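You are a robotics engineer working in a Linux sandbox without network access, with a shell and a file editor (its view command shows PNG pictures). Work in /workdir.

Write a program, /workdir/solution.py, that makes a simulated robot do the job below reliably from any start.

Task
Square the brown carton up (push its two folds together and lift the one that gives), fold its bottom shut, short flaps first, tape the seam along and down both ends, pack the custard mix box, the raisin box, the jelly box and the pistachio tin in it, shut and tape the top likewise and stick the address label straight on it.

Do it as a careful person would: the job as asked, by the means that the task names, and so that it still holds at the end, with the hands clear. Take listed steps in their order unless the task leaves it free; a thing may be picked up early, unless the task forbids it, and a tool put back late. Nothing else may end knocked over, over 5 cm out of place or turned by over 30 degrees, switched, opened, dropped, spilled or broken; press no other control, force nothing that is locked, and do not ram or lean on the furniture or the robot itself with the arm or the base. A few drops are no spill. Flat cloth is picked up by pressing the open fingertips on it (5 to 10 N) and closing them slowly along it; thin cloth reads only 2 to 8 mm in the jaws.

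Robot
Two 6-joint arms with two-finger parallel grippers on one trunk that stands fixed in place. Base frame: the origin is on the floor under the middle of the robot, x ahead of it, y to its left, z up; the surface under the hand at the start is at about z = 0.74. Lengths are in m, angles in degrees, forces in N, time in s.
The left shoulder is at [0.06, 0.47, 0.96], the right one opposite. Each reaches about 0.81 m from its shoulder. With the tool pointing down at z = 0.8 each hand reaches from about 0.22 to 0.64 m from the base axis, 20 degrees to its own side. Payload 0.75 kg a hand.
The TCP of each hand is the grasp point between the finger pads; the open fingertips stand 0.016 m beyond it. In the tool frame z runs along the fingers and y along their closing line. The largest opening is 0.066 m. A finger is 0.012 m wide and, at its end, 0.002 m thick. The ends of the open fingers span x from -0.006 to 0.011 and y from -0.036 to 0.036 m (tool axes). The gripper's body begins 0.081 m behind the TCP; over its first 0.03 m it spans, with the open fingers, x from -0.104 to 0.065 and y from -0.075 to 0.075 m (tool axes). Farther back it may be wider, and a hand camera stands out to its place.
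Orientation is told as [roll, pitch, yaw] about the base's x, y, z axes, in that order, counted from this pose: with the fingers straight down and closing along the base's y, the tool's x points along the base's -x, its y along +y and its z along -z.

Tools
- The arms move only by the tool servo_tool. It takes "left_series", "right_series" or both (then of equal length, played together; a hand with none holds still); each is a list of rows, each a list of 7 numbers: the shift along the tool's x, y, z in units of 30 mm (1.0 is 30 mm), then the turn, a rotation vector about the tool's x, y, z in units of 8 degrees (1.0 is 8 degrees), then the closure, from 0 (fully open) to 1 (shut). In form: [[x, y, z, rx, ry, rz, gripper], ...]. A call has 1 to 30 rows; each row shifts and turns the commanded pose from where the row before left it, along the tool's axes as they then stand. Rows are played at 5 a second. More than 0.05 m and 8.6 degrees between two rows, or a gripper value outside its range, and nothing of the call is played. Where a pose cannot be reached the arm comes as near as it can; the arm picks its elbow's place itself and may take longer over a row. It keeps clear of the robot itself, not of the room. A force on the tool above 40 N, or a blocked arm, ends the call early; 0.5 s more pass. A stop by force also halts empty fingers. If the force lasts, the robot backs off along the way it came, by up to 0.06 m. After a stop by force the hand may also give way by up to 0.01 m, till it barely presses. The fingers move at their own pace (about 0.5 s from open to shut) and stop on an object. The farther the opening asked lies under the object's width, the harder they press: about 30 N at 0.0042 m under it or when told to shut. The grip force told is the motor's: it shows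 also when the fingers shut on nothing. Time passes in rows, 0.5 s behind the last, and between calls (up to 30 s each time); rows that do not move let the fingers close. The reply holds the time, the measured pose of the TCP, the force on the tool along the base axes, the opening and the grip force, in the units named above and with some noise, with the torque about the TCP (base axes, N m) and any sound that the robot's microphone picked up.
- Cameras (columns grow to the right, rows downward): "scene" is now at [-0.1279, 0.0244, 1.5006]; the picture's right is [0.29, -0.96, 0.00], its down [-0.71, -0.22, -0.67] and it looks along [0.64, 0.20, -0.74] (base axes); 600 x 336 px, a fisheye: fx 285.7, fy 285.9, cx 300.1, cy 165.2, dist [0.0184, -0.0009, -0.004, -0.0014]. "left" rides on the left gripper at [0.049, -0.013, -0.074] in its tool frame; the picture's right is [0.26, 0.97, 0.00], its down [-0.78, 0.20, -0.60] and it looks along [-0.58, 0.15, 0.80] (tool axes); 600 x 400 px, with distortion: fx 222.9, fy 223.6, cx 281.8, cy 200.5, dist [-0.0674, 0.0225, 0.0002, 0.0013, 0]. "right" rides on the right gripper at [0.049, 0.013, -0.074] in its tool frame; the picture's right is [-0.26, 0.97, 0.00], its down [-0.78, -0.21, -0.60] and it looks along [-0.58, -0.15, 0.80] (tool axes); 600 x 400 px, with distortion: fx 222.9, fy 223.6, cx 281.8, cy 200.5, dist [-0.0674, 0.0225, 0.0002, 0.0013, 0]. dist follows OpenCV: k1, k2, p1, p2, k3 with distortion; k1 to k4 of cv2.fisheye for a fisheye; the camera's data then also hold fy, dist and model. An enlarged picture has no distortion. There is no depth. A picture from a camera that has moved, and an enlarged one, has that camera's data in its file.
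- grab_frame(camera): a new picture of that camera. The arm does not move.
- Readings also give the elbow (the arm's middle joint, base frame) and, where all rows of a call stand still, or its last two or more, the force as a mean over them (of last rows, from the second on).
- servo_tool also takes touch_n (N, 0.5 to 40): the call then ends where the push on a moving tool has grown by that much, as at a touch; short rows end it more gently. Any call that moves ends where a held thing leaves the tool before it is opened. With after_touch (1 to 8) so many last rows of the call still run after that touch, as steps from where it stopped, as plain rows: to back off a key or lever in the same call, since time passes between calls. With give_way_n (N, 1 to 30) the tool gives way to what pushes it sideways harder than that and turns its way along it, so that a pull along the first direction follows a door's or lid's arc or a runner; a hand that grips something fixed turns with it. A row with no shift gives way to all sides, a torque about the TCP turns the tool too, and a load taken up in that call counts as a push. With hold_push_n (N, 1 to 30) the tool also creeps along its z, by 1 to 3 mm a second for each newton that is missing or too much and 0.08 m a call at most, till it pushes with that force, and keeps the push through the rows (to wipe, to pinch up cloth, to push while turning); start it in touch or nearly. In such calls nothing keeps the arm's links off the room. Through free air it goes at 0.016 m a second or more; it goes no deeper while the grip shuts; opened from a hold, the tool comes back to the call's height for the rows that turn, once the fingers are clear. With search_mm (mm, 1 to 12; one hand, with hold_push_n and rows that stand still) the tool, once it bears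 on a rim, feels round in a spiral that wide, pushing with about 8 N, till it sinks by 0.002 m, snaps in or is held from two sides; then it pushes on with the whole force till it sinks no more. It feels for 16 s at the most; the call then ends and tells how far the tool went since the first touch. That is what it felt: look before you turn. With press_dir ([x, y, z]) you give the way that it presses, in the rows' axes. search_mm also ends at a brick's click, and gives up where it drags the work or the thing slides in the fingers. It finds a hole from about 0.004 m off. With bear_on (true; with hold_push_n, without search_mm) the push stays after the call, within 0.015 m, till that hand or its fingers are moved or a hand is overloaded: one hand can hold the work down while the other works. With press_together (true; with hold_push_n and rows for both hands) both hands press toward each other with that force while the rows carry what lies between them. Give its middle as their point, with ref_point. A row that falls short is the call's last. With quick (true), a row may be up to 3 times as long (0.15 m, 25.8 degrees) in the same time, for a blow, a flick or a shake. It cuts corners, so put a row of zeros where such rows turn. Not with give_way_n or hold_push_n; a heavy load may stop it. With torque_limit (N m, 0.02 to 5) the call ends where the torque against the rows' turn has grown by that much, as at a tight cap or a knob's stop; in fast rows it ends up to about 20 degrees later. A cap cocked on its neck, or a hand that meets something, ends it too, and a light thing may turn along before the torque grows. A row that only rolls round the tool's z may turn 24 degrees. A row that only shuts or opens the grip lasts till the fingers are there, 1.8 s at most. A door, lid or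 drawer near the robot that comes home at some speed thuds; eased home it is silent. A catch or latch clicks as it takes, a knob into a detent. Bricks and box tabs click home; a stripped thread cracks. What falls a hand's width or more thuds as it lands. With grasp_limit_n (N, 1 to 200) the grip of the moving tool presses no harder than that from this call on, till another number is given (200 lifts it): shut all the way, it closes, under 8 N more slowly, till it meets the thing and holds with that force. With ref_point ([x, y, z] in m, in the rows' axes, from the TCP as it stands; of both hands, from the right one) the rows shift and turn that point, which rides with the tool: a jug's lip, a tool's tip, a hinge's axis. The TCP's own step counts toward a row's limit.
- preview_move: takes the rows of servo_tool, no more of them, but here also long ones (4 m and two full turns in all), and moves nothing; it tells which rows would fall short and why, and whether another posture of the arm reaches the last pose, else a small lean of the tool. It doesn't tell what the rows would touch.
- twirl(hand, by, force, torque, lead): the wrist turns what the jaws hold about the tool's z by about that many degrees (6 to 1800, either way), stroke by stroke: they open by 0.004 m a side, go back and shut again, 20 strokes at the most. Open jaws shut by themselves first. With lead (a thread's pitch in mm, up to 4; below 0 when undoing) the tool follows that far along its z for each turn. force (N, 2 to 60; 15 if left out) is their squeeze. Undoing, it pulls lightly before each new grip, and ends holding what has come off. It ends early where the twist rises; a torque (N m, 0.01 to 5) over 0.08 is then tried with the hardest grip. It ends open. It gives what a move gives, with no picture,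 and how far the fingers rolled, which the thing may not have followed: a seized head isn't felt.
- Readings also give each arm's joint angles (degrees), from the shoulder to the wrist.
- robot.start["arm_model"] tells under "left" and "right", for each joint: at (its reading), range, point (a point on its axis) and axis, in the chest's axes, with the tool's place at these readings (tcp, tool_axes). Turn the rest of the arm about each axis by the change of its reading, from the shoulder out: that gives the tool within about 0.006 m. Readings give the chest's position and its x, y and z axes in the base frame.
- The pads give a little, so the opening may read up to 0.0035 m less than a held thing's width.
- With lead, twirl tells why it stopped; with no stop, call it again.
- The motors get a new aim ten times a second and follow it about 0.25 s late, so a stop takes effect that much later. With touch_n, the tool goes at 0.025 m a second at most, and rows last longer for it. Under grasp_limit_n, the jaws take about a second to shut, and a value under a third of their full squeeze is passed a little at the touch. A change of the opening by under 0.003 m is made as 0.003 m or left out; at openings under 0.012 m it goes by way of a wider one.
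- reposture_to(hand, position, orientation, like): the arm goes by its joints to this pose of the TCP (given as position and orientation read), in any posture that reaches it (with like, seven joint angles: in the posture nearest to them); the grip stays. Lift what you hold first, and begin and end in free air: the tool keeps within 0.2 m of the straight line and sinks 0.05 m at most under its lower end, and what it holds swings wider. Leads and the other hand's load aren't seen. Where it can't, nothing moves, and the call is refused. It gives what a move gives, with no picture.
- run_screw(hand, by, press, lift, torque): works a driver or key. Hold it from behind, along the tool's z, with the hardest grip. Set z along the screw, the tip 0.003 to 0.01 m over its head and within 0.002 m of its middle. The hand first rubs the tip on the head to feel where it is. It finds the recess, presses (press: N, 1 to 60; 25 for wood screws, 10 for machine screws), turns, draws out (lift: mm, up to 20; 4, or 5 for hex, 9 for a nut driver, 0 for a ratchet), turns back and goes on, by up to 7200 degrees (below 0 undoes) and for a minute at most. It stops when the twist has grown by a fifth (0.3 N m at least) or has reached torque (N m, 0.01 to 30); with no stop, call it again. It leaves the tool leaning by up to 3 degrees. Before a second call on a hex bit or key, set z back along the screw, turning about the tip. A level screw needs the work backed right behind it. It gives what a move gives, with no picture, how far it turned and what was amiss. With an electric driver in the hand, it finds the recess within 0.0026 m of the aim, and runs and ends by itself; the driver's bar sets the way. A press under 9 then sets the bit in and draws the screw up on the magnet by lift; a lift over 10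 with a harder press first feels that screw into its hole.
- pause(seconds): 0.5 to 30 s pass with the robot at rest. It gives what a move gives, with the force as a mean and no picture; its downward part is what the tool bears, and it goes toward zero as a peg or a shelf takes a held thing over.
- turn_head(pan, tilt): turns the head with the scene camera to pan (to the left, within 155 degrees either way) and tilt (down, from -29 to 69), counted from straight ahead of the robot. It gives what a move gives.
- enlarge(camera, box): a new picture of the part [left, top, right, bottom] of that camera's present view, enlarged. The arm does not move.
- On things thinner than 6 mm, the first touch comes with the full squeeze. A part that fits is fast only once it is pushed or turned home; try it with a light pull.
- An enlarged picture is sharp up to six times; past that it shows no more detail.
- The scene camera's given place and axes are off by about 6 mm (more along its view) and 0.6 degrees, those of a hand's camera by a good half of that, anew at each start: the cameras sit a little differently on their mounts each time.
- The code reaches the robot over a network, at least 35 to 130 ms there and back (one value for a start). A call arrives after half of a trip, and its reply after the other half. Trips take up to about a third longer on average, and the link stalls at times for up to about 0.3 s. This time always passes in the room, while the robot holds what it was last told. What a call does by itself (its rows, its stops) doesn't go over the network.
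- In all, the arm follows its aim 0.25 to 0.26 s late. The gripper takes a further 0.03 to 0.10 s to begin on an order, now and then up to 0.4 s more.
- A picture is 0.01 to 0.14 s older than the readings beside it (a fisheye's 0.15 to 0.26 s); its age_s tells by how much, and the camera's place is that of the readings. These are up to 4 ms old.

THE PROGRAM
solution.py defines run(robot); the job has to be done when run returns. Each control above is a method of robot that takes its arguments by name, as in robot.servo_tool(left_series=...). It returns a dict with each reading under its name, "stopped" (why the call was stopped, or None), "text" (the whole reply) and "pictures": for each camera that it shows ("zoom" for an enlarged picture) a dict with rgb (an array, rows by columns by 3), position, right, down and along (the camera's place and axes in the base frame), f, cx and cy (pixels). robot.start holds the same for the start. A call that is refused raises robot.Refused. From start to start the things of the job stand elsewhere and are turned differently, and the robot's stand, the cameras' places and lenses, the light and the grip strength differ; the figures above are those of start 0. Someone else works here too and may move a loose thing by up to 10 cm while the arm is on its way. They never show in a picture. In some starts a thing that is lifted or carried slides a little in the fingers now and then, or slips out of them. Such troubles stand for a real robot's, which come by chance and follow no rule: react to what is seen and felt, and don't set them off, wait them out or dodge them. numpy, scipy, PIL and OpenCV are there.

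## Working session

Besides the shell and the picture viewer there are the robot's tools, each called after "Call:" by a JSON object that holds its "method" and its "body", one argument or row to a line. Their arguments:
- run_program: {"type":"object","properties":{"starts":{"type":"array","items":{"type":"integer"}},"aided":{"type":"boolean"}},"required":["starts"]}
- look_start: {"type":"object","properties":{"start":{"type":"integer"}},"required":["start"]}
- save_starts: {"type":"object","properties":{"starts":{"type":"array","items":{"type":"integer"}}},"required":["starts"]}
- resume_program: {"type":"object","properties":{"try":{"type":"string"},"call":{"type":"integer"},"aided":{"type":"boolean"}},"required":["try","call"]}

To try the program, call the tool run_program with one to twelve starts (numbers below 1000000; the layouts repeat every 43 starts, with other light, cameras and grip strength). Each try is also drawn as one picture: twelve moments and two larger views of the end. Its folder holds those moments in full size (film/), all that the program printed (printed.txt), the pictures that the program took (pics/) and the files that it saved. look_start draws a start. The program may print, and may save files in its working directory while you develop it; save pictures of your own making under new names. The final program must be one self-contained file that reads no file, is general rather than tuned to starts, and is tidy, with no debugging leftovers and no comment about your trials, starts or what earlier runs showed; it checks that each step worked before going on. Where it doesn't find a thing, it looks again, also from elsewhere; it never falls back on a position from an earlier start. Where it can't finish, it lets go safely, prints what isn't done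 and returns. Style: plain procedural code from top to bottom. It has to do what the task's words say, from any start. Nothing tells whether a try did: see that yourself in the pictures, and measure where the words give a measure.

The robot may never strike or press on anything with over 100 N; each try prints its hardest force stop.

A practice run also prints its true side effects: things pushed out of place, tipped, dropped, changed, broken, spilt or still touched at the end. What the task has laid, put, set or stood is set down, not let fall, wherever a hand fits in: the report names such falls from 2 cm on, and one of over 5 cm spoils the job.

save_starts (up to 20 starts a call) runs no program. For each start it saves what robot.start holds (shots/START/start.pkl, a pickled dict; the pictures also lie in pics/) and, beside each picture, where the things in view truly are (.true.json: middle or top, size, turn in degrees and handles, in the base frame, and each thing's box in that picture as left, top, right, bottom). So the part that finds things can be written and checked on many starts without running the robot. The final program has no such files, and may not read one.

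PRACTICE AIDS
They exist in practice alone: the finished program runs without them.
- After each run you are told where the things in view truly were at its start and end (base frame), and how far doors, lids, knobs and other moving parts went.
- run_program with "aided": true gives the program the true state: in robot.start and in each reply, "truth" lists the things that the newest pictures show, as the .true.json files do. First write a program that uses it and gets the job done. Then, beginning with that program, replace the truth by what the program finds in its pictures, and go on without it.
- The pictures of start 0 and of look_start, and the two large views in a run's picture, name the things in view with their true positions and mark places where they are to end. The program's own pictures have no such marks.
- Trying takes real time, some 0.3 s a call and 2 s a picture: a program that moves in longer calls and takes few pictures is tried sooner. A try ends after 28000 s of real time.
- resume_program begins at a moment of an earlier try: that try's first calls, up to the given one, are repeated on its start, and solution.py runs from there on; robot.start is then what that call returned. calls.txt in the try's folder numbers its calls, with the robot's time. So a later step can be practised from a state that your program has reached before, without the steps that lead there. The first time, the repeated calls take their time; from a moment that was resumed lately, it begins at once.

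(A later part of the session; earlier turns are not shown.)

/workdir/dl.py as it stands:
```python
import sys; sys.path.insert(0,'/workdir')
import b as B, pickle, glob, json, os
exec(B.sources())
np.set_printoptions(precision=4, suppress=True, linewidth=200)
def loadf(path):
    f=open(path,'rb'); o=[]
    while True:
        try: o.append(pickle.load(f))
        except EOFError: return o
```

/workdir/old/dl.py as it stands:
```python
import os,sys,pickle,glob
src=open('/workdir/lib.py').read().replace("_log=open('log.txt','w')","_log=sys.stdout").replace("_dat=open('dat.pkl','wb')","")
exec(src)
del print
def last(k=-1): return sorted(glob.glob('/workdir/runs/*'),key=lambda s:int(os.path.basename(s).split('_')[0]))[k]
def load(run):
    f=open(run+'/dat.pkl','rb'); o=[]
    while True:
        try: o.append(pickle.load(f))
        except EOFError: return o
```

```bash
cd /workdir && ls -la . s x && cat s/10_base.py
```

```text
.:
total 120
drwxr-xr-x 10 agent agent  4096 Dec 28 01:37 .
drwxr-xr-x 22 root  root   4096 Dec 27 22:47 ..
-rwxr-xr-x  1 agent agent  1309 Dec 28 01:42 b.py
-rw-r--r--  1 agent agent  3008 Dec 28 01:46 dbg.py
-rw-r--r--  1 agent agent   294 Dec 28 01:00 dl.py
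-rw-r--r--  1 agent agent  4823 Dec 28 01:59 dry.py
-rwxr-xr-x  1 agent agent    66 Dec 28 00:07 l.sh
-rwxr-xr-x  1 agent agent   231 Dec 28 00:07 m.sh
-rw-r--r--  1 agent agent   867 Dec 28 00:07 montage.py
drwxr-xr-x  2 agent agent  4096 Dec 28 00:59 old
-rw-r--r--  1 agent agent  1164 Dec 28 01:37 ortho.py
drwxr-xr-x  2 agent agent  4096 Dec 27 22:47 pics
drwxr-xr-x 49 agent agent  4096 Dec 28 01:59 runs
drwxr-xr-x  2 agent agent  4096 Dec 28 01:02 s
drwxr-xr-x 22 agent agent  4096 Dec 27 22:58 shots
-rw-r--r--  1 agent agent 38779 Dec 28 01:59 solution.py
drwxr-xr-x  3 agent agent  4096 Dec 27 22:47 start0
-rw-r--r--  1 agent agent   225 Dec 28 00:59 tail.py
drwxr-xr-x  2 agent agent  4096 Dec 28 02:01 v
drwxr-xr-x  2 agent agent  4096 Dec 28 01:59 x

s:
total 28
drwxr-xr-x  2 agent agent  4096 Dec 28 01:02 .
drwxr-xr-x 10 agent agent  4096 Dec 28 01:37 ..
-rw-r--r--  1 agent agent 12094 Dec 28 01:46 10_base.py
-rw-r--r--  1 agent agent  8128 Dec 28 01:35 30_carton.py

x:
total 24
drwxr-xr-x  2 agent agent 4096 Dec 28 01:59 .
drwxr-xr-x 10 agent agent 4096 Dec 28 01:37 ..
-rw-r--r--  1 agent agent  714 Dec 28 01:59 a.py
-rw-r--r--  1 agent agent  157 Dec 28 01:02 d.py
-rw-r--r--  1 agent agent 1805 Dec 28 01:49 g.py
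-rw-r--r--  1 agent agent  474 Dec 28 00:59 track.py
import cv2
import numpy as np
from scipy import ndimage, optimize
from scipy.spatial.transform import Rotation

X, Y, Z = np.eye(3)
HANDS = ('left', 'right')
SIDE = {'left': 1, 'right': -1}
TABLE = 0.74

state = {}
arms = {}


# ---------------------------------------------------------------- geometry

def vec(*values):
    return np.array(values, float)


def unit(v):
    return v / np.linalg.norm(v)


def sin(degrees):
    return np.sin(np.radians(degrees))


def cos(degrees):
    return np.cos(np.radians(degrees))


def rot(axis, degrees):
    return Rotation.from_rotvec(unit(axis) * np.radians(degrees)).as_matrix()


def rotvec(matrix):
    return np.degrees(Rotation.from_matrix(matrix).as_rotvec())


def heading(v):
    return np.degrees(np.arctan2(v[1], v[0]))


def wrap(degrees, period=360):
    return (degrees + period / 2) % period - period / 2


def tool_axes(z, x):
    """Tool axes with the fingers along z and the camera's side towards x."""
    z = unit(z)
    x = unit(x - z * (z @ x))
    return np.column_stack([x, np.cross(z, x), z])


# ---------------------------------------------------------------- arm model
# A pose is (place of the fingertips, tool axes).

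DOWN = np.diag([-1.0, 1.0, -1.0])
UPPER_ARM, FOREARM, HAND, TIP = 0.3059, 0.3, 0.2157, 0.016
JOINT_LOW = vec(-172, -102, 5, -172, -103, -172)
JOINT_HIGH = vec(172, 68, 175, 172, 124, 172)
JOINT_LAG = vec(0.1, 0.66, 0.37, 0.2, 0.22, 0.15)
JOINT_STIFFNESS = vec(68, 240, 220, 55, 70, 10)


def shoulder(hand):
    return vec(0.06, 0.47 * SIDE[hand], 0.96)


def joint_signs(hand):
    return vec(-SIDE[hand], 1, 1, -SIDE[hand], 1, -SIDE[hand])


def chain(hand, joints):
    """Pose, joint axes and points on those axes at these joint angles."""
    q = joints * joint_signs(hand)
    waist = rot(Z, q[0])
    elbow = shoulder(hand) + waist @ rot(Y, q[1] + 11.31) @ Z * UPPER_ARM
    forearm = waist @ rot(Y, q[1] + q[2] - 90)
    wrist = elbow + forearm @ X * FOREARM
    bent = forearm @ rot(X, q[3]) @ rot(Y, q[4])
    axes = np.array([Z, waist @ Y, waist @ Y, forearm @ X, bent @ Y, bent @ X])
    points = np.array([shoulder(hand), shoulder(hand), elbow, wrist, wrist, wrist])
    pose = (wrist + bent @ X * HAND, bent @ rot(X, q[5]) @ rot(Y, -90) @ DOWN)
    return pose, axes * joint_signs(hand)[:, None], points


def solve(hand, pose, near=None):
    """Joint angles for a pose: nearest to `near`, else with the wrist bent down."""
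    wrist = pose[0] - HAND * pose[1][:, 2] - shoulder(hand)
    out, far = np.hypot(wrist[0], wrist[1]), np.linalg.norm(wrist)
    if far > UPPER_ARM + FOREARM - 0.004:
        return None
    lean = np.arctan2(out, wrist[2]) - np.arccos(
        (UPPER_ARM ** 2 + far ** 2 - FOREARM ** 2) / (2 * UPPER_ARM * far))
    pitch = np.degrees(np.arctan2(UPPER_ARM * np.cos(lean) - wrist[2], out - UPPER_ARM * np.sin(lean)))
    lift = np.degrees(lean) - 11.31
    rest = (rot(Z, heading(wrist)) @ rot(Y, pitch)).T @ pose[1] @ DOWN @ rot(Y, 90)
    roll, bend, twist = Rotation.from_matrix(rest).as_euler('XYX', degrees=True)
    q = vec(heading(wrist), lift, pitch + 90 - lift, roll, bend, twist) * joint_signs(hand)
    if near is None:
        return q
    both = [near + wrap(c - near) for c in (q, q * vec(1, 1, 1, 1, -1, 1) + vec(0, 0, 0, 180, 0, 180))]
    return min(both, key=lambda c: np.abs(c - near).sum())


def allowed(joints):
    return joints is not None and (joints > JOINT_LOW).all() and (joints < JOINT_HIGH).all()


# ---------------------------------------------------------------- moving

def note(reply):
    state['reply'] = reply
    return reply


def read_joints(hand):
    return np.delete(state['reply'][hand + '_joint angles'], 2)


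def read_pose(hand):
    axes = Rotation.from_euler('xyz', state['reply'][hand + '_orientation'], degrees=True).as_matrix() @ DOWN
    return vec(*state['reply'][hand + '_position']) + axes[:, 2] * TIP, axes


def read_gap(hand):
    return state['reply'][hand + '_finger_gap']


def read_force(hand):
    return vec(*state['reply'][hand + '_force'])


def rest_at_reading(hand):
    arms[hand].update(aim=read_pose(hand), sent=read_pose(hand), joints=read_joints(hand), way=np.zeros(6))


def wake_up(robot):
    state['robot'] = robot
    note(robot.start)
    for hand in HANDS:
        arms[hand] = {'grip': 0.0, 'sag': vec(0, -0.3, 0.05, 0, -0.14, 0), 'push': np.zeros(3), 'point': np.zeros(3)}
        rest_at_reading(hand)


def step_count(a, b, speed, turn):
    steps = max(np.linalg.norm(b[0] - a[0]) / speed, np.linalg.norm(rotvec(a[1].T @ b[1])) / turn)
    return max(1, int(np.ceil(steps - 1e-6)))


def between(a, b, share):
    turn = Rotation.from_rotvec(np.radians(rotvec(a[1].T @ b[1])) * share).as_matrix()
    return a[0] + (b[0] - a[0]) * share, a[1] @ turn


def row_between(a, b, grip):
    shift = (b[0] - b[1][:, 2] * TIP) - (a[0] - a[1][:, 2] * TIP)
    return [float(v) for v in (*(a[1].T @ shift / 0.03), *(rotvec(a[1].T @ b[1]) / 8), grip)]


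def commands(hand, path, push):
    """Poses that lead the soft, sticking joints along the path while the tip pushes."""
    arm = arms[hand]
    joints, way, poses = arm['joints'], arm['way'].copy(), []
    mark = read_joints(hand) if not arm['push'].any() and not push.any() else joints
    for count, pose in enumerate(path, 1):
        joints = solve(hand, pose, joints)
        if not allowed(joints):
            raise RuntimeError(f'the {hand} hand cannot reach {np.round(pose[0], 3)}')
        moving = np.abs(joints - mark) > 0.15
        way, mark = np.where(moving, np.sign(joints - mark), way), np.where(moving, joints, mark)
        _, axes, points = chain(hand, joints)
        force = arm['push'] + (push - arm['push']) * count / len(path)
        give = np.degrees(np.cross(axes, pose[0] + pose[1] @ arm['point'] - points) @ force / JOINT_STIFFNESS)
        poses.append(chain(hand, joints + way * JOINT_LAG + arm['sag'] + give)[0])
    return poses, joints, way


def play(paths, free=True, push=None, **options):
    """Plays one pose a row. In free air the lag that is left is learned as sag."""
    push = {hand: (push or {}).get(hand, np.zeros(3)) for hand in paths}
    plans = {hand: commands(hand, paths[hand], push[hand]) for hand in paths}
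    rows = {hand: [] for hand in paths}
    last = {hand: arms[hand]['sent'] for hand in paths}
    for index in range(len(next(iter(paths.values())))):
        steps = max(step_count(last[hand], plans[hand][0][index], 0.046, 8.4) for hand in paths)
        for hand in paths:
            poses = [between(last[hand], plans[hand][0][index], k / steps) for k in range(steps + 1)]
            rows[hand] += [row_between(a, b, arms[hand]['grip']) for a, b in zip(poses, poses[1:])]
            last[hand] = poses[-1]
    for first in range(0, len(next(iter(rows.values()))), 30):
        series = {hand + '_series': rows[hand][first:first + 30] for hand in paths}
        reply = note(state['robot'].servo_tool(**series, **options))
        if reply['stopped']:
            for hand in paths:
                rest_at_reading(hand)
                arms[hand]['push'] = np.zeros(3)
            return False
    for hand in paths:
        arm = arms[hand]
        arm.update(aim=paths[hand][-1], sent=last[hand], joints=plans[hand][1], way=plans[hand][2], push=push[hand])
        if (free is True or free == hand) and not push[hand].any():
            arm['sag'] = arm['sag'] + 0.8 * np.clip(arm['joints'] - read_joints(hand), -2.5, 2.5)
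    return True


def as_lists(left, right):
    goals = {hand: goal for hand, goal in zip(HANDS, (left, right)) if goal is not None}
    goals = {hand: goal if isinstance(goal, list) else [goal] for hand, goal in goals.items()}
    longest = max(len(goal) for goal in goals.values())
    return {hand: goal + goal[-1:] * (longest - len(goal)) for hand, goal in goals.items()}


def move(left=None, right=None, speed=0.03, turn=7, wait=1, **options):
    """Straight lines through the given poses; speed and turn are per row."""
    goals = as_lists(left, right)
    paths = {hand: [arms[hand]['aim']] for hand in goals}
    for stage in zip(*goals.values()):
        steps = max(step_count(paths[hand][-1], goal, speed, turn) for hand, goal in zip(goals, stage))
        for hand, goal in zip(goals, stage):
            start = paths[hand][-1]
            paths[hand] += [between(start, goal, k / steps) for k in range(1, steps + 1)]
    return play({hand: path[1:] + path[-1:] * wait for hand, path in paths.items()}, **options)


def swing(left=None, right=None, turn=7, wait=1, **options):
    """Even joint motion through the given poses, which cannot run into a joint's stop."""
    goals = as_lists(left, right)
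    paths = {hand: [] for hand in goals}
    now = {hand: arms[hand]['joints'] for hand in goals}
    for stage in zip(*goals.values()):
        ends = {hand: solve(hand, goal) for hand, goal in zip(goals, stage)}
        for hand, goal in zip(goals, stage):
            if not allowed(ends[hand]):
                raise RuntimeError(f'the {hand} hand cannot reach {np.round(goal[0], 3)}')
        steps = max(max(step_count(chain(hand, now[hand])[0], goal, 0.03, turn),
                        int(np.abs(ends[hand] - now[hand]).max() / turn) + 1) for hand, goal in zip(goals, stage))
        for hand in goals:
            paths[hand] += [chain(hand, now[hand] + (ends[hand] - now[hand]) * k / steps)[0]
                            for k in range(1, steps + 1)]
        now = ends
    return play({hand: path + path[-1:] * wait for hand, path in paths.items()}, **options)


def shifted(hand, shift):
    return arms[hand]['aim'][0] + shift, arms[hand]['aim'][1]


def settle(*hands):
    """Takes out what is left of the lag, in free air."""
    for _ in range(2):
        late = [h for h in hands if np.linalg.norm(read_pose(h)[0] - arms[h]['aim'][0]) > 0.002]
        if late:
            move(**{hand: arms[hand]['aim'] for hand in late})


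def jaws(left=None, right=None, **options):
    """Sets the closure, 0 open to 1 shut, and leaves the arms as they are."""
    series = {}
    for hand, closure in zip(HANDS, (left, right)):
        if closure is not None:
            arms[hand]['grip'] = float(closure)
            series[hand + '_series'] = [[0.0] * 6 + [float(closure)]]
    if note(state['robot'].servo_tool(**series, **options))['stopped']:
        for name in series:
            rest_at_reading(name.split('_')[0])


def pause(seconds):
    note(state['robot'].pause(seconds=seconds))


# ---------------------------------------------------------------- cameras

def turn_head(pan, tilt):
    note(state['robot'].turn_head(pan=float(pan), tilt=float(tilt)))


def grab(camera):
    return state['robot'].grab_frame(camera=camera)['pictures'][camera]


def project(picture, points):
    offset = np.asarray(points) - picture['position']
    x, y, z = offset @ picture['right'], offset @ picture['down'], offset @ picture['along']
    k = picture.get('dist')
    if picture.get('model') == 'fisheye':
        radius = np.hypot(x, y) + 1e-12
        angle = np.arctan2(radius, z)
        scale = angle * np.polyval([k[3], k[2], k[1], k[0], 1], angle ** 2) / radius
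        a, b = x * scale, y * scale
    else:
        a, b = x / np.maximum(z, 1e-3), y / np.maximum(z, 1e-3)
        if picture.get('model') == 'radial':
            r2 = np.minimum(a * a + b * b, 6)
            scale = np.polyval([k[4], k[1], k[0], 1], r2)
            a, b = (a * scale + 2 * k[2] * a * b + k[3] * (r2 + 2 * a * a),
                    b * scale + k[2] * (r2 + 2 * b * b) + 2 * k[3] * a * b)
    return np.stack([picture['cx'] + picture['f'] * a, picture['cy'] + picture.get('fy', picture['f']) * b], -1)


def enlarge(picture, camera, point, half):
    """A sharper picture of the square round a point, `half` pixels to each side."""
    height, width = picture['rgb'].shape[:2]
    u, v = np.clip(project(picture, point), half, (width - half, height - half))
    box = [int(u - half), int(v - half), int(u + half), int(v + half)]
    return state['robot'].enlarge(camera=camera, box=box)['pictures']['zoom']
```

```bash
cd /workdir && cat s/30_carton.py && cat x/g.py && cat x/a.py
```

```text
# ---------------------------------------------------------------- the carton

LENGTH, WIDTH, WALL, FLAP = 0.21, 0.15, 0.106, 0.075


def leaning(towards, degrees, x):
    """Tool axes with the fingers down and the hand leaning towards a level direction."""
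    return tool_axes(-Z * cos(degrees) - towards * sin(degrees), x)


def square_up(right_fold, along):
    """Pushes the two folds together, lifts the right one and bends the tube past square."""
    ahead = np.cross(along, Z)
    left_fold = right_fold + along * (LENGTH + WIDTH)

    def left_at(point, tilt=22):
        return point, leaning(along, tilt, -ahead)

    def right_at(point, tilt=35):
        return point, leaning(-along, tilt, -ahead)

    arms['left']['grip'] = arms['right']['grip'] = 1.0
    swing(left_at(left_fold + along * 0.012 + Z * 0.15), right_at(right_fold - along * 0.012 + Z * 0.15))
    move(left_at(left_fold + along * 0.012 + Z * 0.02), right_at(right_fold - along * 0.012 + Z * 0.02))
    low = {'left': left_at(left_fold + along * 0.003 + Z * 0.002), 'right': right_at(right_fold + Z * 0.008)}
    move(left_at(low['left'][0] + along * 0.009), right_at(low['right'][0] - along * 0.012), speed=0.008)
    for force in (3, 15):
        move(**low, speed=0.004, wait=2, push={'left': -along * force, 'right': along * force}, free=False)
    for angle, force, shift, left_tilt, right_tilt in (
            (9, 15, 0, 22, 35), (20, 12, 0, 22, 35), (30, 9, 0.02, 22, 40), (45, 6, 0.05, 22, 45),
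            (60, 4, 0.08, 30, 50), (75, 3, 0.11, 44, 50), (90, 3, 0.12, 46, 40), (98, 3, 0.12, 46, 30)):
        foot = left_fold - along * shift
        fold = foot - along * (LENGTH + WIDTH * cos(angle)) + Z * (0.006 + WIDTH * sin(angle))
        move(left_at(foot + along * 0.002 + Z * 0.002, left_tilt), right_at(fold, right_tilt), speed=0.008,
             push={'left': -along * force, 'right': unit(foot - fold) * force}, free=False)
    corner = foot - along * LENGTH + Z * 0.004

    def lean_on(angle, force):
        move(right=right_at(corner + WIDTH * (Z * sin(angle) - along * cos(angle)), 15), speed=0.01,
             push={'right': unit(along * 0.25 - Z) * force}, free=False)

    lean_on(100, 8)
    move(left=[shifted('left', along * 0.06 + Z * 0.08), left_at(foot + along * 0.2 + Z * 0.25)], speed=0.02)
    for angle in (110, 122, 134):
        lean_on(angle, 5)
    pause(10)
    for angle in (120, 105, 97):
        lean_on(angle, 1)
    move(right=shifted('right', Z * 0.03), speed=0.008)
    move(right=shifted('right', Z * 0.1))


def stand_up(hinge, along, goal, goal_along, depth):
    """Takes the lying tube by its upper near flap and stands it on its far end, `depth` from that hinge."""
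    turn = wrap(heading(goal_along) - heading(along))
    ahead = np.cross(along, Z)
    first_edge = vec(*(hinge + ahead * depth)[:2], TABLE)
    last_edge = goal - np.cross(goal_along, Z) * WIDTH / 2

    def grasp(angle, lift, back=0.0):
        side = rot(Z, turn * min(1, angle / 60)) @ along
        tube = rot(side, angle) @ np.column_stack([np.cross(side, Z), side, Z])
        edge = last_edge + (first_edge - last_edge) * cos(angle)
        fingers = rot(side, max(12, angle + 2)) @ np.cross(side, Z)
        return edge + tube @ vec(-depth, 0, WIDTH + 0.005) + Z * lift - fingers * (0.019 + back), tool_axes(fingers, -side)

    arms['right']['grip'] = 0.0
    swing(right=grasp(0, 0.12, 0.07))
    move(right=grasp(0, 0, 0.07))
    move(right=grasp(0, 0), speed=0.015)
    jaws(right=1)
    brief(f'pinch {read_gap("right")}')
    move(right=[grasp(angle, lift) for angle, lift in (
        (10, 0), (20, 0.005), (30, 0.01), (40, 0.012), (50, 0.012), (60, 0.012), (70, 0.012), (80, 0.01), (90, 0.006))],
        speed=0.015, turn=5)
    move(right=grasp(90, -0.002), speed=0.004, free=False)
    jaws(right=0)
    move(right=shifted('right', Z * 0.09), speed=0.02)


def box_point(box, u, v, z):
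    """A point by its place along the seam, across it and over the rim."""
    return box['centre'] + box['along'] * u + np.cross(box['along'], Z) * v + Z * (box['rim'] + z)


def fold_short_flaps(box):
    """Folds both short flaps in at once, and leaves the open right hand on the two of them."""
    along = box['along']
    ahead = np.cross(along, Z)

    def left(angle, radius, v=0.0, out=0.0):
        u = LENGTH / 2 + 0.005 * cos(angle) - radius * sin(angle) + out
        return box_point(box, u, v, radius * cos(angle) - 0.002), leaning(along, 58, -along)

    def right(angle, v=0.0, out=0.0, radius=0.068):
        u = 0.033 - LENGTH / 2 - 0.003 * cos(angle) + (radius + 0.003) * sin(angle) - out
        return box_point(box, u, v, radius * cos(angle) - 0.002), tool_axes(-Z, -ahead)

    arms['left']['grip'], arms['right']['grip'] = 1.0, 0.0
    swing(left(0, 0.13, out=0.03), right(0, out=0.025, radius=0.13))
    move(left(0, 0.06, out=0.02), right(0, out=0.02, radius=0.064), speed=0.015)
    settle(*HANDS)
    for left_angle, radius, right_angle, v in ((0, 0.06, 0, 0), (20, 0.06, 20, 0), (45, 0.056, 40, 0), (70, 0.05, 55, 0.015),
                                               (97, 0.045, 70, 0.03), (97, 0.045, 94, 0.03)):
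        force = 3.0 * (left_angle > 0)
        move(left(left_angle, radius, -v), right(right_angle, v), speed=0.006, free=False,
             push={'left': (-along * cos(left_angle) - Z * sin(left_angle)) * force * 1.2,
                   'right': (along * cos(right_angle) - Z * sin(right_angle)) * force})
        brief(f'{left_angle} {fl()}')
    move(left=[shifted('left', along * 0.01 + Z * 0.03), shifted('left', along * 0.09 + Z * 0.06)], speed=0.015)
    brief(fl())


def fold_long_flaps(box):
    """Turns the near flap over the short ones, folds the far one and leaves the open right hand on the seam."""
    along = box['along']
    ahead = np.cross(along, Z)

    def pinch(angle, back=0.0):
        up = Z * cos(angle) + ahead * sin(angle)
        fingers = -up * cos(75) - along * sin(75)
        return box_point(box, 0.068, -WIDTH / 2 - 0.002, 0) + up * 0.046 - fingers * back, tool_axes(fingers, up)

    def astride(z):
        return box_point(box, -0.02, 0, z), leaning(-along, 15, along)

    def far(angle, radius, lean, out=0.0):
        tip = box_point(box, -0.02, WIDTH / 2 + 0.004 - radius * sin(angle) + out, radius * cos(angle) + 0.002 * sin(angle))
        return tip - (ahead * cos(lean) - Z * sin(lean)) * 0.033, rot(along, lean) @ astride(0)[1]

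    arms['left']['grip'] = 0.0
    move(left=pinch(0, 0.08))
    move(left=pinch(0), speed=0.015)
    jaws(left=1)
    brief(f'pinch {read_gap("left")} {fl()}')
    move(left=[pinch(angle) for angle in (15, 30, 45, 56)], turn=4, free=False)
    brief(f'{fl()}')
    move(right=[shifted('right', Z * 0.11), far(0, 0.1, 8, 0.025), far(0, 0.06, 15, 0.02)], speed=0.02)
    brief(fl())
    for angle, radius, lean in ((0, 0.06, 15), (15, 0.062, 15), (30, 0.062, 15), (42, 0.062, 15), (52, 0.057, 8)):
        force = (-ahead * cos(angle) - Z * sin(angle)) * 5.2 * (angle > 0)
        move(arms['left']['aim'], far(angle, radius, lean), speed=0.006, free=False,
             push={'left': -force * vec(1, 1, 0), 'right': force})
        LAST.clear(); brief(f'{angle} {fl()}')
    shot(box_point(box, 0, 0, 0))
    move(arms['left']['aim'], astride(0.036), speed=0.006, free=False, push={'right': -Z * 8})
    LAST.clear(); brief(fl())
    jaws(left=0.65)
    move(left=pinch(52, 0.1), speed=0.015)
    brief(fl())
    move(right=astride(0.002), speed=0.006, free=False, push={'right': -Z * 16})
    brief(fl())
    shot(box_point(box, 0, 0, 0))


def take_over_seam(box):
    """The open left hand holds both long flaps down, and the right one lets go."""
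    def astride(z, out=0.0):
        return box_point(box, 0.07 + out, 0, z), leaning(box['along'], 50, -box['along'])

    arms['left']['grip'] = 0.0
    move(left=[astride(0.06, 0.06), astride(0.02)], speed=0.02)
    move(left=astride(0.003), speed=0.006, free=False, push={'left': -Z * 14})
    move(right=shifted('right', Z * 0.01), speed=0.005, free=False)
    move(right=shifted('right', Z * 0.06 - box['along'] * 0.04), speed=0.02)
ROLLER=vec(.1415,-.0505,0)
def gunpose(hint):
    t=TR['red tape gun']; c=vec(*t['centre']); d=unit(c-vec(*t['handles'][0])); best=None
    for a in np.arange(0,360,.5):
        n=rot(d,a)@unit(np.cross(d,X+Y*.1)); gx=rot(n,-10.3)@d
        e=abs(np.degrees(np.arccos(np.clip(n[2],-1,1)))-t['tilt'])+2*(1-n@hint)+abs(wrap(heading(gx)-t['yaw'],180))*.02
        if best is None or e<best[0]: best=(e,np.column_stack([gx,np.cross(n,gx),n]))
    return c,best[1]
def ingrip():
    P,R=read_pose('right'); c,M=gunpose(R@state['gunR'][2])
    return M.T@(P-c-M@ROLLER),M.T@R
def gun_at(roller,t,phi):
    gx=-Z*cos(phi)-t*sin(phi); gz=-np.cross(t,Z); M=np.column_stack([gx,np.cross(gz,gx),gz])
    return roller+M@state['gunP'],M@state['gunR']
def gun_note(tag):
    P,R=ingrip(); d=rotvec(R@state['gunR'].T); c,M=gunpose(read_pose('right')[1]@state['gunR'][2])
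    brief(f"{tag} roller={ints((c+M@ROLLER-Z*TABLE)*1000)} dP={ints((P-state['gunP'])*1000)} dR={ints(d)} gap={read_gap('right')} {fl()}")
def cam_pose(hand,point,frm,dist,up=Z):
    """pose whose camera looks at point from direction frm"""
    s=-SIDE[hand]; cam=vec(.049,.013*s,-.074-TIP); look=vec(-.58,-.15*s,.8); frm=unit(frm)
    A=tool_axes(look,X); R=tool_axes(-frm,up)@A.T
    return point+frm*dist-R@cam,R
def look_wall(box):
    move(right=shifted('right',Z*.02),speed=.01); brief('lifted')
    P,R=arms['right']['aim']; move(right=(vec(.42,-.38,1.14),rot(Z,-10)@R)); brief('away')
    shot(box_point(box,0,0,0),60); q=shot(box_point(box,-.105,0,-.02),90,'right')
def calib():
    state['gunP'],state['gunR']=ingrip(); arms['right']['point']=-state['gunR'].T@state['gunP']
def go(u,z,phi,F=0*Z,v=.006,**k):
    box=state['box']; move(right=gun_at(box_point(box,u,0,z),box['along'],phi),speed=v,free=k.get('free',False),push={'right':F})
def main():
    box=state['box']; t=box['along']; calib(); ahead=np.cross(t,Z)
    w=rot(Z,15)@t
    def hold(z,out=0): return box_point(box,.05,-.068,z)+w*out,leaning(w,72,-w)
    move(left=shifted('left',Z*.012),speed=.004,free=False); arms['left']['grip']=1.
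    move(left=[hold(.03,.04),hold(.015)],speed=.015); move(left=hold(.003),speed=.005,free=False,push={'left':-Z*20}); brief(fl())
    for u in (.04,.08,.105): go(u,.015,10,-Z*8+t*2); gun_note(f'{u}')
    go(.112,.014,10,-Z*3); go(.124,.006,10); go(.124,-.008,10); gun_note('edge')
    for z,f in ((-.008,3),(-.008,5),(-.008,6.5),(-.025,6.5),(-.045,6.5)): go(.121,z,10,-t*f,v=.004); gun_note(f'{z} {f}')
    shot(box_point(box,.105,0,-.02),100,'left')
```

```bash
cd /workdir && cat dbg.py tail.py b.py dry.py l.sh m.sh
```

```text
# ======== debugging layer
import pickle, traceback, copy
np.set_printoptions(precision=4, suppress=True, linewidth=220)
_log=open('log.txt','w'); _dat=open('dat.pkl','wb'); TR={}; CALL=[0]
def print(*a):
    _log.write(' '.join(str(x) for x in a)+'\n'); _log.flush()
class Spy:
    def __init__(s,r): s.r=r; s.start=r.start; s.Refused=r.Refused; s.take(r.start)
    def take(s,r):
        if 'truth' in r: TR.update({t['name']:t for t in r['truth']})
    def __getattr__(s,n):
        def f(**k):
            dump()
            r=getattr(s.r,n)(**k); CALL[0]+=1; s.take(r)
            short=[(a,b) for a,b in r.items() if 'out of reach' in a]
            if short: print('SHORT',CALL[0],short)
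            if r.get('stopped'): print('STOP',CALL[0],r['stopped'][:110])
            std=('right joints','left joints','time_s','left_','right_','chest','head','pictures','text','truth','stopped','taken')
            o={a:b for a,b in r.items() if not a.startswith(std)}
            if o and n!='enlarge': print('   R',CALL[0],str(o)[:200])
            return r
        return f
def dump():
    if 'reply' in state:
        keep={k:v for k,v in state.items() if k not in('robot','reply') and not k.startswith('pic')}
        pickle.dump((CALL[0],copy.deepcopy(arms),{k:v for k,v in state['reply'].items() if k not in('pictures','text','arm_model')},dict(TR),keep),_dat); _dat.flush()
LAST={}
def ints(v): return ','.join(str(int(round(x))) for x in v)
def brief(tag=''):
    s=f'[{CALL[0]}] {tag}'
    for h in HANDS:
        p,R=read_pose(h); c=arms[h]['aim']
        if np.linalg.norm(LAST.get(h,0)-c[0])>1e-4: s+=f' |{h[0]} '+ints((p-Z*TABLE)*1000)+' e'+ints((p-c[0])*1000)+' F'+ints(read_force(h))
        LAST[h]=c[0]
    print(s)
def T(n=''): return TR['brown carton'+(' '+n if n else '')]
def has(n): return 'brown carton '+n in TR
def wall():
    for n,t in TR.items():
        if 'wall' in n: return t['now'] if 'back' not in n else round(180-t['now'],1)
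def fl(w='bottom'):
    return ' '.join(f"{n[0]}={T(n+f' {w} flap')['now']:.0f}" for n in('left','right','front','back') if has(n+f' {w} flap'))+f" w={wall()} c={ints(vec(*T('inside')['top'])*1000)} {T('inside')['yaw']:.0f}"
def truebox():
    t=T('inside'); u=vec(-cos(t['yaw']),-sin(t['yaw']),0); u*=np.sign(u[1]); c=vec(*t['top']); c[2]=TABLE
    return c+u*(-.075*cos(wall())),u,np.cross(u,Z)
def tr(*names):
    for n,t in TR.items():
        if not names or any(x in n for x in names): print('   T',{k:v for k,v in t.items() if k not in('box','shut_open','moves')})
def shot(point,half=70,cam='scene'):
    if cam!='scene' or 'pic' not in state: state['pic' if cam=='scene' else 'pic2']=grab(cam)
    return enlarge(state['pic' if cam=='scene' else 'pic2'],cam,point,half)
def restore():
    if 'SAVED' in globals():
        a,k,t=pickle.loads(bytes.fromhex(SAVED)); [arms[h].update(a[h]) for h in a]; state.update(k)
        for n,v in t.items(): TR.setdefault(n,v)
def tbox(rim):
    c,u,_=truebox(); return dict(centre=c,along=u,rim=rim)

def run(robot):
    robot=Spy(robot)
    try:
        wake_up(robot); restore(); main()
    except Exception: print(traceback.format_exc()[-800:])
    dump()
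    if not state.get('keep'): robot.r.turn_head(pan=150,tilt=-20)
#!/usr/bin/env python3
"""b.py EXPERIMENT [RUN CALL]: build solution.py; CALL counts as in the log of that run; prints the resume arguments"""
import sys,glob,pickle,os,re
def rundir(n): return glob.glob(f'/workdir/runs/{int(n):03d}_*')[0]
def load(n):
    f=open(rundir(n)+'/dat.pkl','rb'); o=[]
    while True:
        try: o.append(pickle.load(f))
        except EOFError: return o
def offset(n):
    m=re.search(r'^BASE=(\d+)',open(rundir(n)+'/solution.py').read(),re.M); return int(m.group(1)) if m else 0
def sources(): return ''.join(open(f).read()+'\n\n' for f in sorted(glob.glob('/workdir/s/*.py')))
if __name__=='__main__':
    src=sources()+open('dbg.py').read()
    for f in sys.argv[1].split(','): src+=open('x/'+f+'.py').read()
    if len(sys.argv)>2:
        assert int(sys.argv[3])<=load(sys.argv[2])[-1][0], 'beyond the end'
        d=[x for x in load(sys.argv[2]) if x[0]<=int(sys.argv[3])][-1]; base=offset(sys.argv[2])+int(sys.argv[3])
        src+=f"\nBASE={base}\nSAVED='{pickle.dumps((d[1],d[4],d[3])).hex()}'\n"; pickle.dump(d,open('/tmp/from.pkl','wb'))
        print('resume',os.path.basename(rundir(sys.argv[2])),base)
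    elif os.path.exists('/tmp/from.pkl'): os.remove('/tmp/from.pkl')
    src+=open('tail.py').read(); compile(src,'s','exec'); open('solution.py','w').write(src)
"""dry.py [truthRUN N]: run solution.py on an ideal robot from /tmp/from.pkl or start 19"""
import sys,os,pickle,builtins,traceback,json,glob,numpy as np
import b as B
if os.path.exists('/tmp/from.pkl'): d=pickle.load(open('/tmp/from.pkl','rb')); st,tr=d[2],dict(d[3]); sent={h:d[1][h]['sent'] for h in d[1]}
else:
    st=pickle.load(open('/workdir/shots/19/start.pkl','rb')); tr={t['name']:t for t in json.load(open('/workdir/shots/19/pics/000_scene.true.json'))['things']}; sent=None
if len(sys.argv)>2: tr.update([x for x in B.load(sys.argv[1]) if x[0]<=int(sys.argv[2])][-1][3])
src=open('/workdir/solution.py').read().replace("open('log.txt','w')","open('/tmp/dry.log','w')").replace("open('dat.pkl','wb')","open('/dev/null','wb')")
L={}; exec(src,L); globals().update({k:L[k] for k in 'vec solve chain Rotation HANDS rot X Y Z DOWN TIP'.split()})
L['JOINT_LAG']*=0
BOX={'rail':((-.022,-.075,-.141),(.022,.075,-.097)),'mount':((-.106,-.025,-.166),(0,.025,-.097)),'cam':((0,-.012,-.116),(.066,.012,-.086)),'motor':((-.03,-.03,-.246),(.03,.03,-.141)),'fing':((-.02,-.04,-.097),(.02,.04,-.056))}
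GR={n:np.stack(np.meshgrid(*[np.linspace(x,y,max(2,int((y-x)/.02)+1)) for x,y in zip(a,b)]),-1).reshape(-1,3) for n,(a,b) in BOX.items()}
A=np.radians(np.arange(0,360,20)); GUN=np.array([(x,y,z) for z in(-.029,0,.029) for x,y in [(-.105+.055*np.cos(a),.058+.055*np.sin(a)) for a in A]+[(.012*np.cos(a),.012*np.sin(a)) for a in A[::3]]+[(-x,.033+d) for x in np.arange(.16,.3,.02) for d in(-.012,.012)]+[(-x,-.012+x*.19) for x in np.arange(.02,.16,.02)]])
GR['tip']=np.array([(0,0,-z) for z in(0,.02,.04)])
def cloud(h,q):
    (p,R),_,pt=chain(h,q); P=[];N=[]
    for n,g in GR.items():
        g=g+(vec(0,-.013 if h=='left' else .013,0) if n=='cam' else 0); P.append(p+g@R.T); N+=[n]*len(g)
    for k in np.linspace(0,1,8):
        for o in np.vstack([np.eye(3),-np.eye(3)])*.03: P.append([pt[2]+(pt[3]-pt[2])*k+o]); N.append('arm')
    if h=='right' and 'gunP' in L['state'] and L['arms'][h]['grip']>.9:
        g=(GUN-L['state']['gunP'])@L['state']['gunR']; P.append(p+g@R.T); N+=['gun']*len(g)
    return np.vstack(P),N
class Mock:
    Refused=KeyError
    def __init__(s):
        s.r=dict(st); s.r['truth']=list(tr.values()); s.r['stopped']=None; s.r['text']=''; s.start=dict(s.r); s.n=0
        s.q={h:np.delete(st[h+'_joint angles'],2) for h in HANDS}
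        s.P={h:(vec(*st[h+'_position']),Rotation.from_euler('xyz',st[h+'_orientation'],degrees=True).as_matrix()@DOWN) for h in HANDS}
        if sent: s.P={h:(p-R[:,2]*TIP,R) for h,(p,R) in sent.items()}
    def out(s):
        s.n+=1
        for h in HANDS:
            s.r[h+'_position']=list(s.P[h][0]); s.r[h+'_orientation']=list(Rotation.from_matrix(s.P[h][1]@DOWN).as_euler('xyz',degrees=True)); s.r[h+'_joint angles']=list(np.insert(s.q[h],2,0)); s.r[h+'_force']=[0,0,0]
            s.r[h+'_finger_gap']=.004 if L['arms'][h]['grip']>.9 else .066
        pic=dict(rgb=np.zeros((336,600,3),np.uint8),position=vec(-.13,0,1.5),right=-Y,down=vec(-.8,0,-.6),along=vec(.6,0,-.8),f=285,cx=300,cy=165)
        return {**s.r,'pictures':{k:pic for k in('scene','left','right','zoom')}}
    def servo_tool(s,left_series=None,right_series=None,**kw):
        S={h:x for h,x in(('left',left_series),('right',right_series)) if x}; gap=(9,);low={h:(9,) for h in HANDS}; w={h:999 for h in HANDS}; jump=0; plat=''
        for i in range(len(next(iter(S.values())))):
            for h,x in S.items():
                r=x[i]; p,R=s.P[h]; assert np.linalg.norm(r[:3])*.03<=.05 and np.linalg.norm(r[3:6])*8<=8.6,r
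                p,R=s.P[h]=(p+R@vec(*r[:3])*.03,R@Rotation.from_rotvec(np.radians(vec(*r[3:6])*8)).as_matrix()); q=solve(h,(p+R[:,2]*TIP,R),s.q[h]); jump=max(jump,np.abs(q-s.q[h]).max()); s.q[h]=q; w[h]=min(w[h],abs(q[4]))
            C={h:cloud(h,s.q[h]) for h in HANDS}
            D=np.linalg.norm(C['left'][0][:,None]-C['right'][0][None],axis=2); a,b=np.unravel_index(D.argmin(),D.shape)
            gap=min(gap,(round(D[a,b],3),C['left'][1][a],C['right'][1][b]))
            for h in S:
                k=C[h][0][:,2].argmin(); low[h]=min(low[h],(round(C[h][0][k,2]-.74,3),C[h][1][k]))
                if ((C[h][0][:,0]<.195)&(C[h][0][:,2]<.845)).any(): plat=f' PLATFORM {h}'
        m=plat
        if gap[0]<.025: m+=f' GAP{gap}'
        for h in S:
            if low[h][0]<.03: m+=f' LOW {h}{low[h]}'
            if w[h]<15: m+=f' SING {h} {w[h]:.0f}'
        if jump>15: m+=f' JUMP {jump:.0f}'
        if m or V: builtins.print(s.n+1,{h[0]:' '.join(str(int(x)) for x in s.q[h]) for h in S},m.replace('np.float64',''))
        return s.out()
    def __getattr__(s,n): return lambda **k: s.out()
V=os.environ.get('V')
try:
    L['wake_up'](L['Spy'](Mock())); L['restore'](); L['main'](); print('dry ok')
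except Exception: print(traceback.format_exc()[-500:])
#!/bin/bash
R=$(ls -d runs/* | sort -V | tail -1); cat $R/log.txt
#!/bin/bash
# m.sh pattern cols scale [skip] [run]
R=${5:-$(ls -d runs/* | sort -V | tail -1)}
rm -f v/m.png
python3 montage.py v/m.png ${2:-3} ${3:-0.7} $(for p in $1; do ls $R/pics/*$p.png; done | sort | tail -n +$((${4:-0}+1)))
```

View /workdir/start0/pics/000_scene.png

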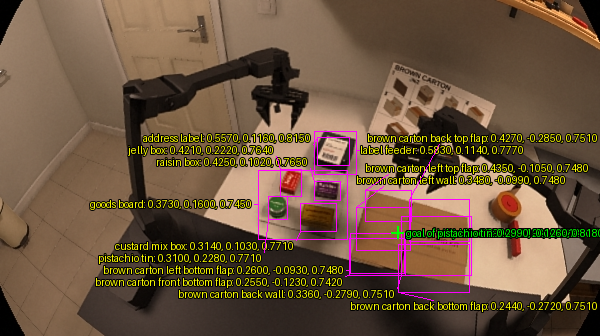

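```bash
cd /workdir && ls runs | tail -15 && ls runs/047*/ runs/047*/pics runs/046*/pics && cat runs/047*/log.txt && cat ortho.py
```

```text
033_start19
034_start19
035_start19
036_start19
037_start19
038_start19
039_start19
040_start19
041_start19
042_start19
043_start19
044_start19
045_start19
046_start19
047_start19
runs/046_start19/pics:
131_zoom.json
131_zoom.png
149_scene.json
149_scene.png
150_zoom.json
150_zoom.png
154_zoom.json
154_zoom.png

runs/047_start19/:
calls.txt
dat.pkl
film
film.png
log.txt
pics
printed.txt
solution.py

runs/047_start19/pics:
167_left.json
167_left.png
168_zoom.json
168_zoom.png
[3] l=90 r=90 f=90 b=90 w=89.3 c=351,-139,916 -93 |l 287,-84,185 e2,2,1 F0,-2,30 |r 366,-172,376 e-2,3,0 F-1,-3,4
   R 4 {'heard': 'rip, rip'}
[4] 0.04 roller=351,-96,195 dP=-1,-2,1 dR=-4,1,0 gap=0.0218 l=90 r=90 f=90 b=90 w=89.3 c=351,-139,916 -93 |r 370,-102,381 e-2,3,0 F-2,-6,7
   R 5 {'heard': 'rip'}
[5] 0.08 roller=353,-55,195 dP=-1,-1,1 dR=-2,1,0 gap=0.0218 l=90 r=90 f=90 b=90 w=89.3 c=351,-139,916 -93 |r 371,-63,381 e-3,3,0 F-2,-6,7
   R 6 {'heard': 'rip'}
[6] 0.105 roller=340,-19,178 dP=-1,-1,2 dR=-2,1,0 gap=0.0219 l=90 r=90 f=90 b=90 w=89.3 c=351,-139,916 -93 |r 364,-30,363 e-12,11,-18 F-1,-4,-6
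   R 9 {'heard': 'snap'}
[9] edge roller=355,-17,169 dP=0,-2,3 dR=-4,1,0 gap=0.0218 l=90 r=90 f=90 b=90 w=89.3 c=351,-139,916 -93 |r 373,-20,354 e-4,2,-4 F1,8,1
[10] -0.008 3 roller=354,-17,169 dP=0,0,2 dR=-2,1,1 gap=0.0219 l=90 r=90 f=90 b=90 w=89.3 c=351,-139,916 -93 |r 372,-23,354 e-4,2,-4 F2,9,-1
[11] -0.008 5 roller=354,-19,169 dP=-1,-1,2 dR=-3,1,2 gap=0.0221 l=90 r=90 f=90 b=90 w=89.3 c=351,-139,916 -93
[12] -0.008 6.5 roller=351,-20,169 dP=-2,0,2 dR=-2,1,3 gap=0.0225 l=90 r=90 f=90 b=90 w=89.3 c=351,-139,916 -93
[13] -0.025 6.5 roller=355,-19,170 dP=-1,-1,2 dR=-5,3,5 gap=0.0228 l=90 r=90 f=90 b=90 w=89.3 c=351,-139,916 -93 |r 375,-30,355 e-2,-5,14 F0,10,9
[14] -0.045 6.5 roller=353,-18,170 dP=-1,-1,2 dR=-6,6,5 gap=0.0229 l=90 r=90 f=90 b=90 w=89.3 c=351,-139,916 -93 |r 377,-33,355 e0,-8,34 F-1,7,19
from dl import *
import json
from PIL import Image
def pic(path):
    d=json.load(open(path.replace('.png','.json'))); d={k:(np.array(v,float) if isinstance(v,list) and k in('position','right','down','along','dist') else v) for k,v in d.items()}
    d['rgb']=np.array(Image.open(path).convert('RGB')); return d
def ortho(p,o,ex,ey,xr,yr,res=0.0004,grid=0.02):
    xs=np.arange(xr[0],xr[1],res); ys=np.arange(yr[1],yr[0],-res); A,B=np.meshgrid(xs,ys)
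    uv=project(p,o+A[...,None]*ex+B[...,None]*ey).astype(np.float32)
    im=cv2.remap(p['rgb'],uv[...,0],uv[...,1],cv2.INTER_LINEAR)
    if grid:
        ov=im.copy()
        for x in np.arange(np.ceil(xr[0]/grid),xr[1]/grid)*grid:
            c=int((x-xr[0])/res); cv2.line(ov,(c,0),(c,len(ys)),(0,255,255),1); cv2.putText(im,str(int(round(x*1000))),(c+2,12),0,.35,(0,0,255))
        for y in np.arange(np.ceil(yr[0]/grid),yr[1]/grid)*grid:
            c=int((yr[1]-y)/res); cv2.line(ov,(0,c),(len(xs),c),(0,255,255),1); cv2.putText(im,str(int(round(y*1000))),(2,c-2),0,.35,(0,0,255))
        im=(im*.7+ov*.3).astype(np.uint8)
    return im
def save(im,name='v/m.png'): Image.fromarray(im).save('/workdir/'+name)
```

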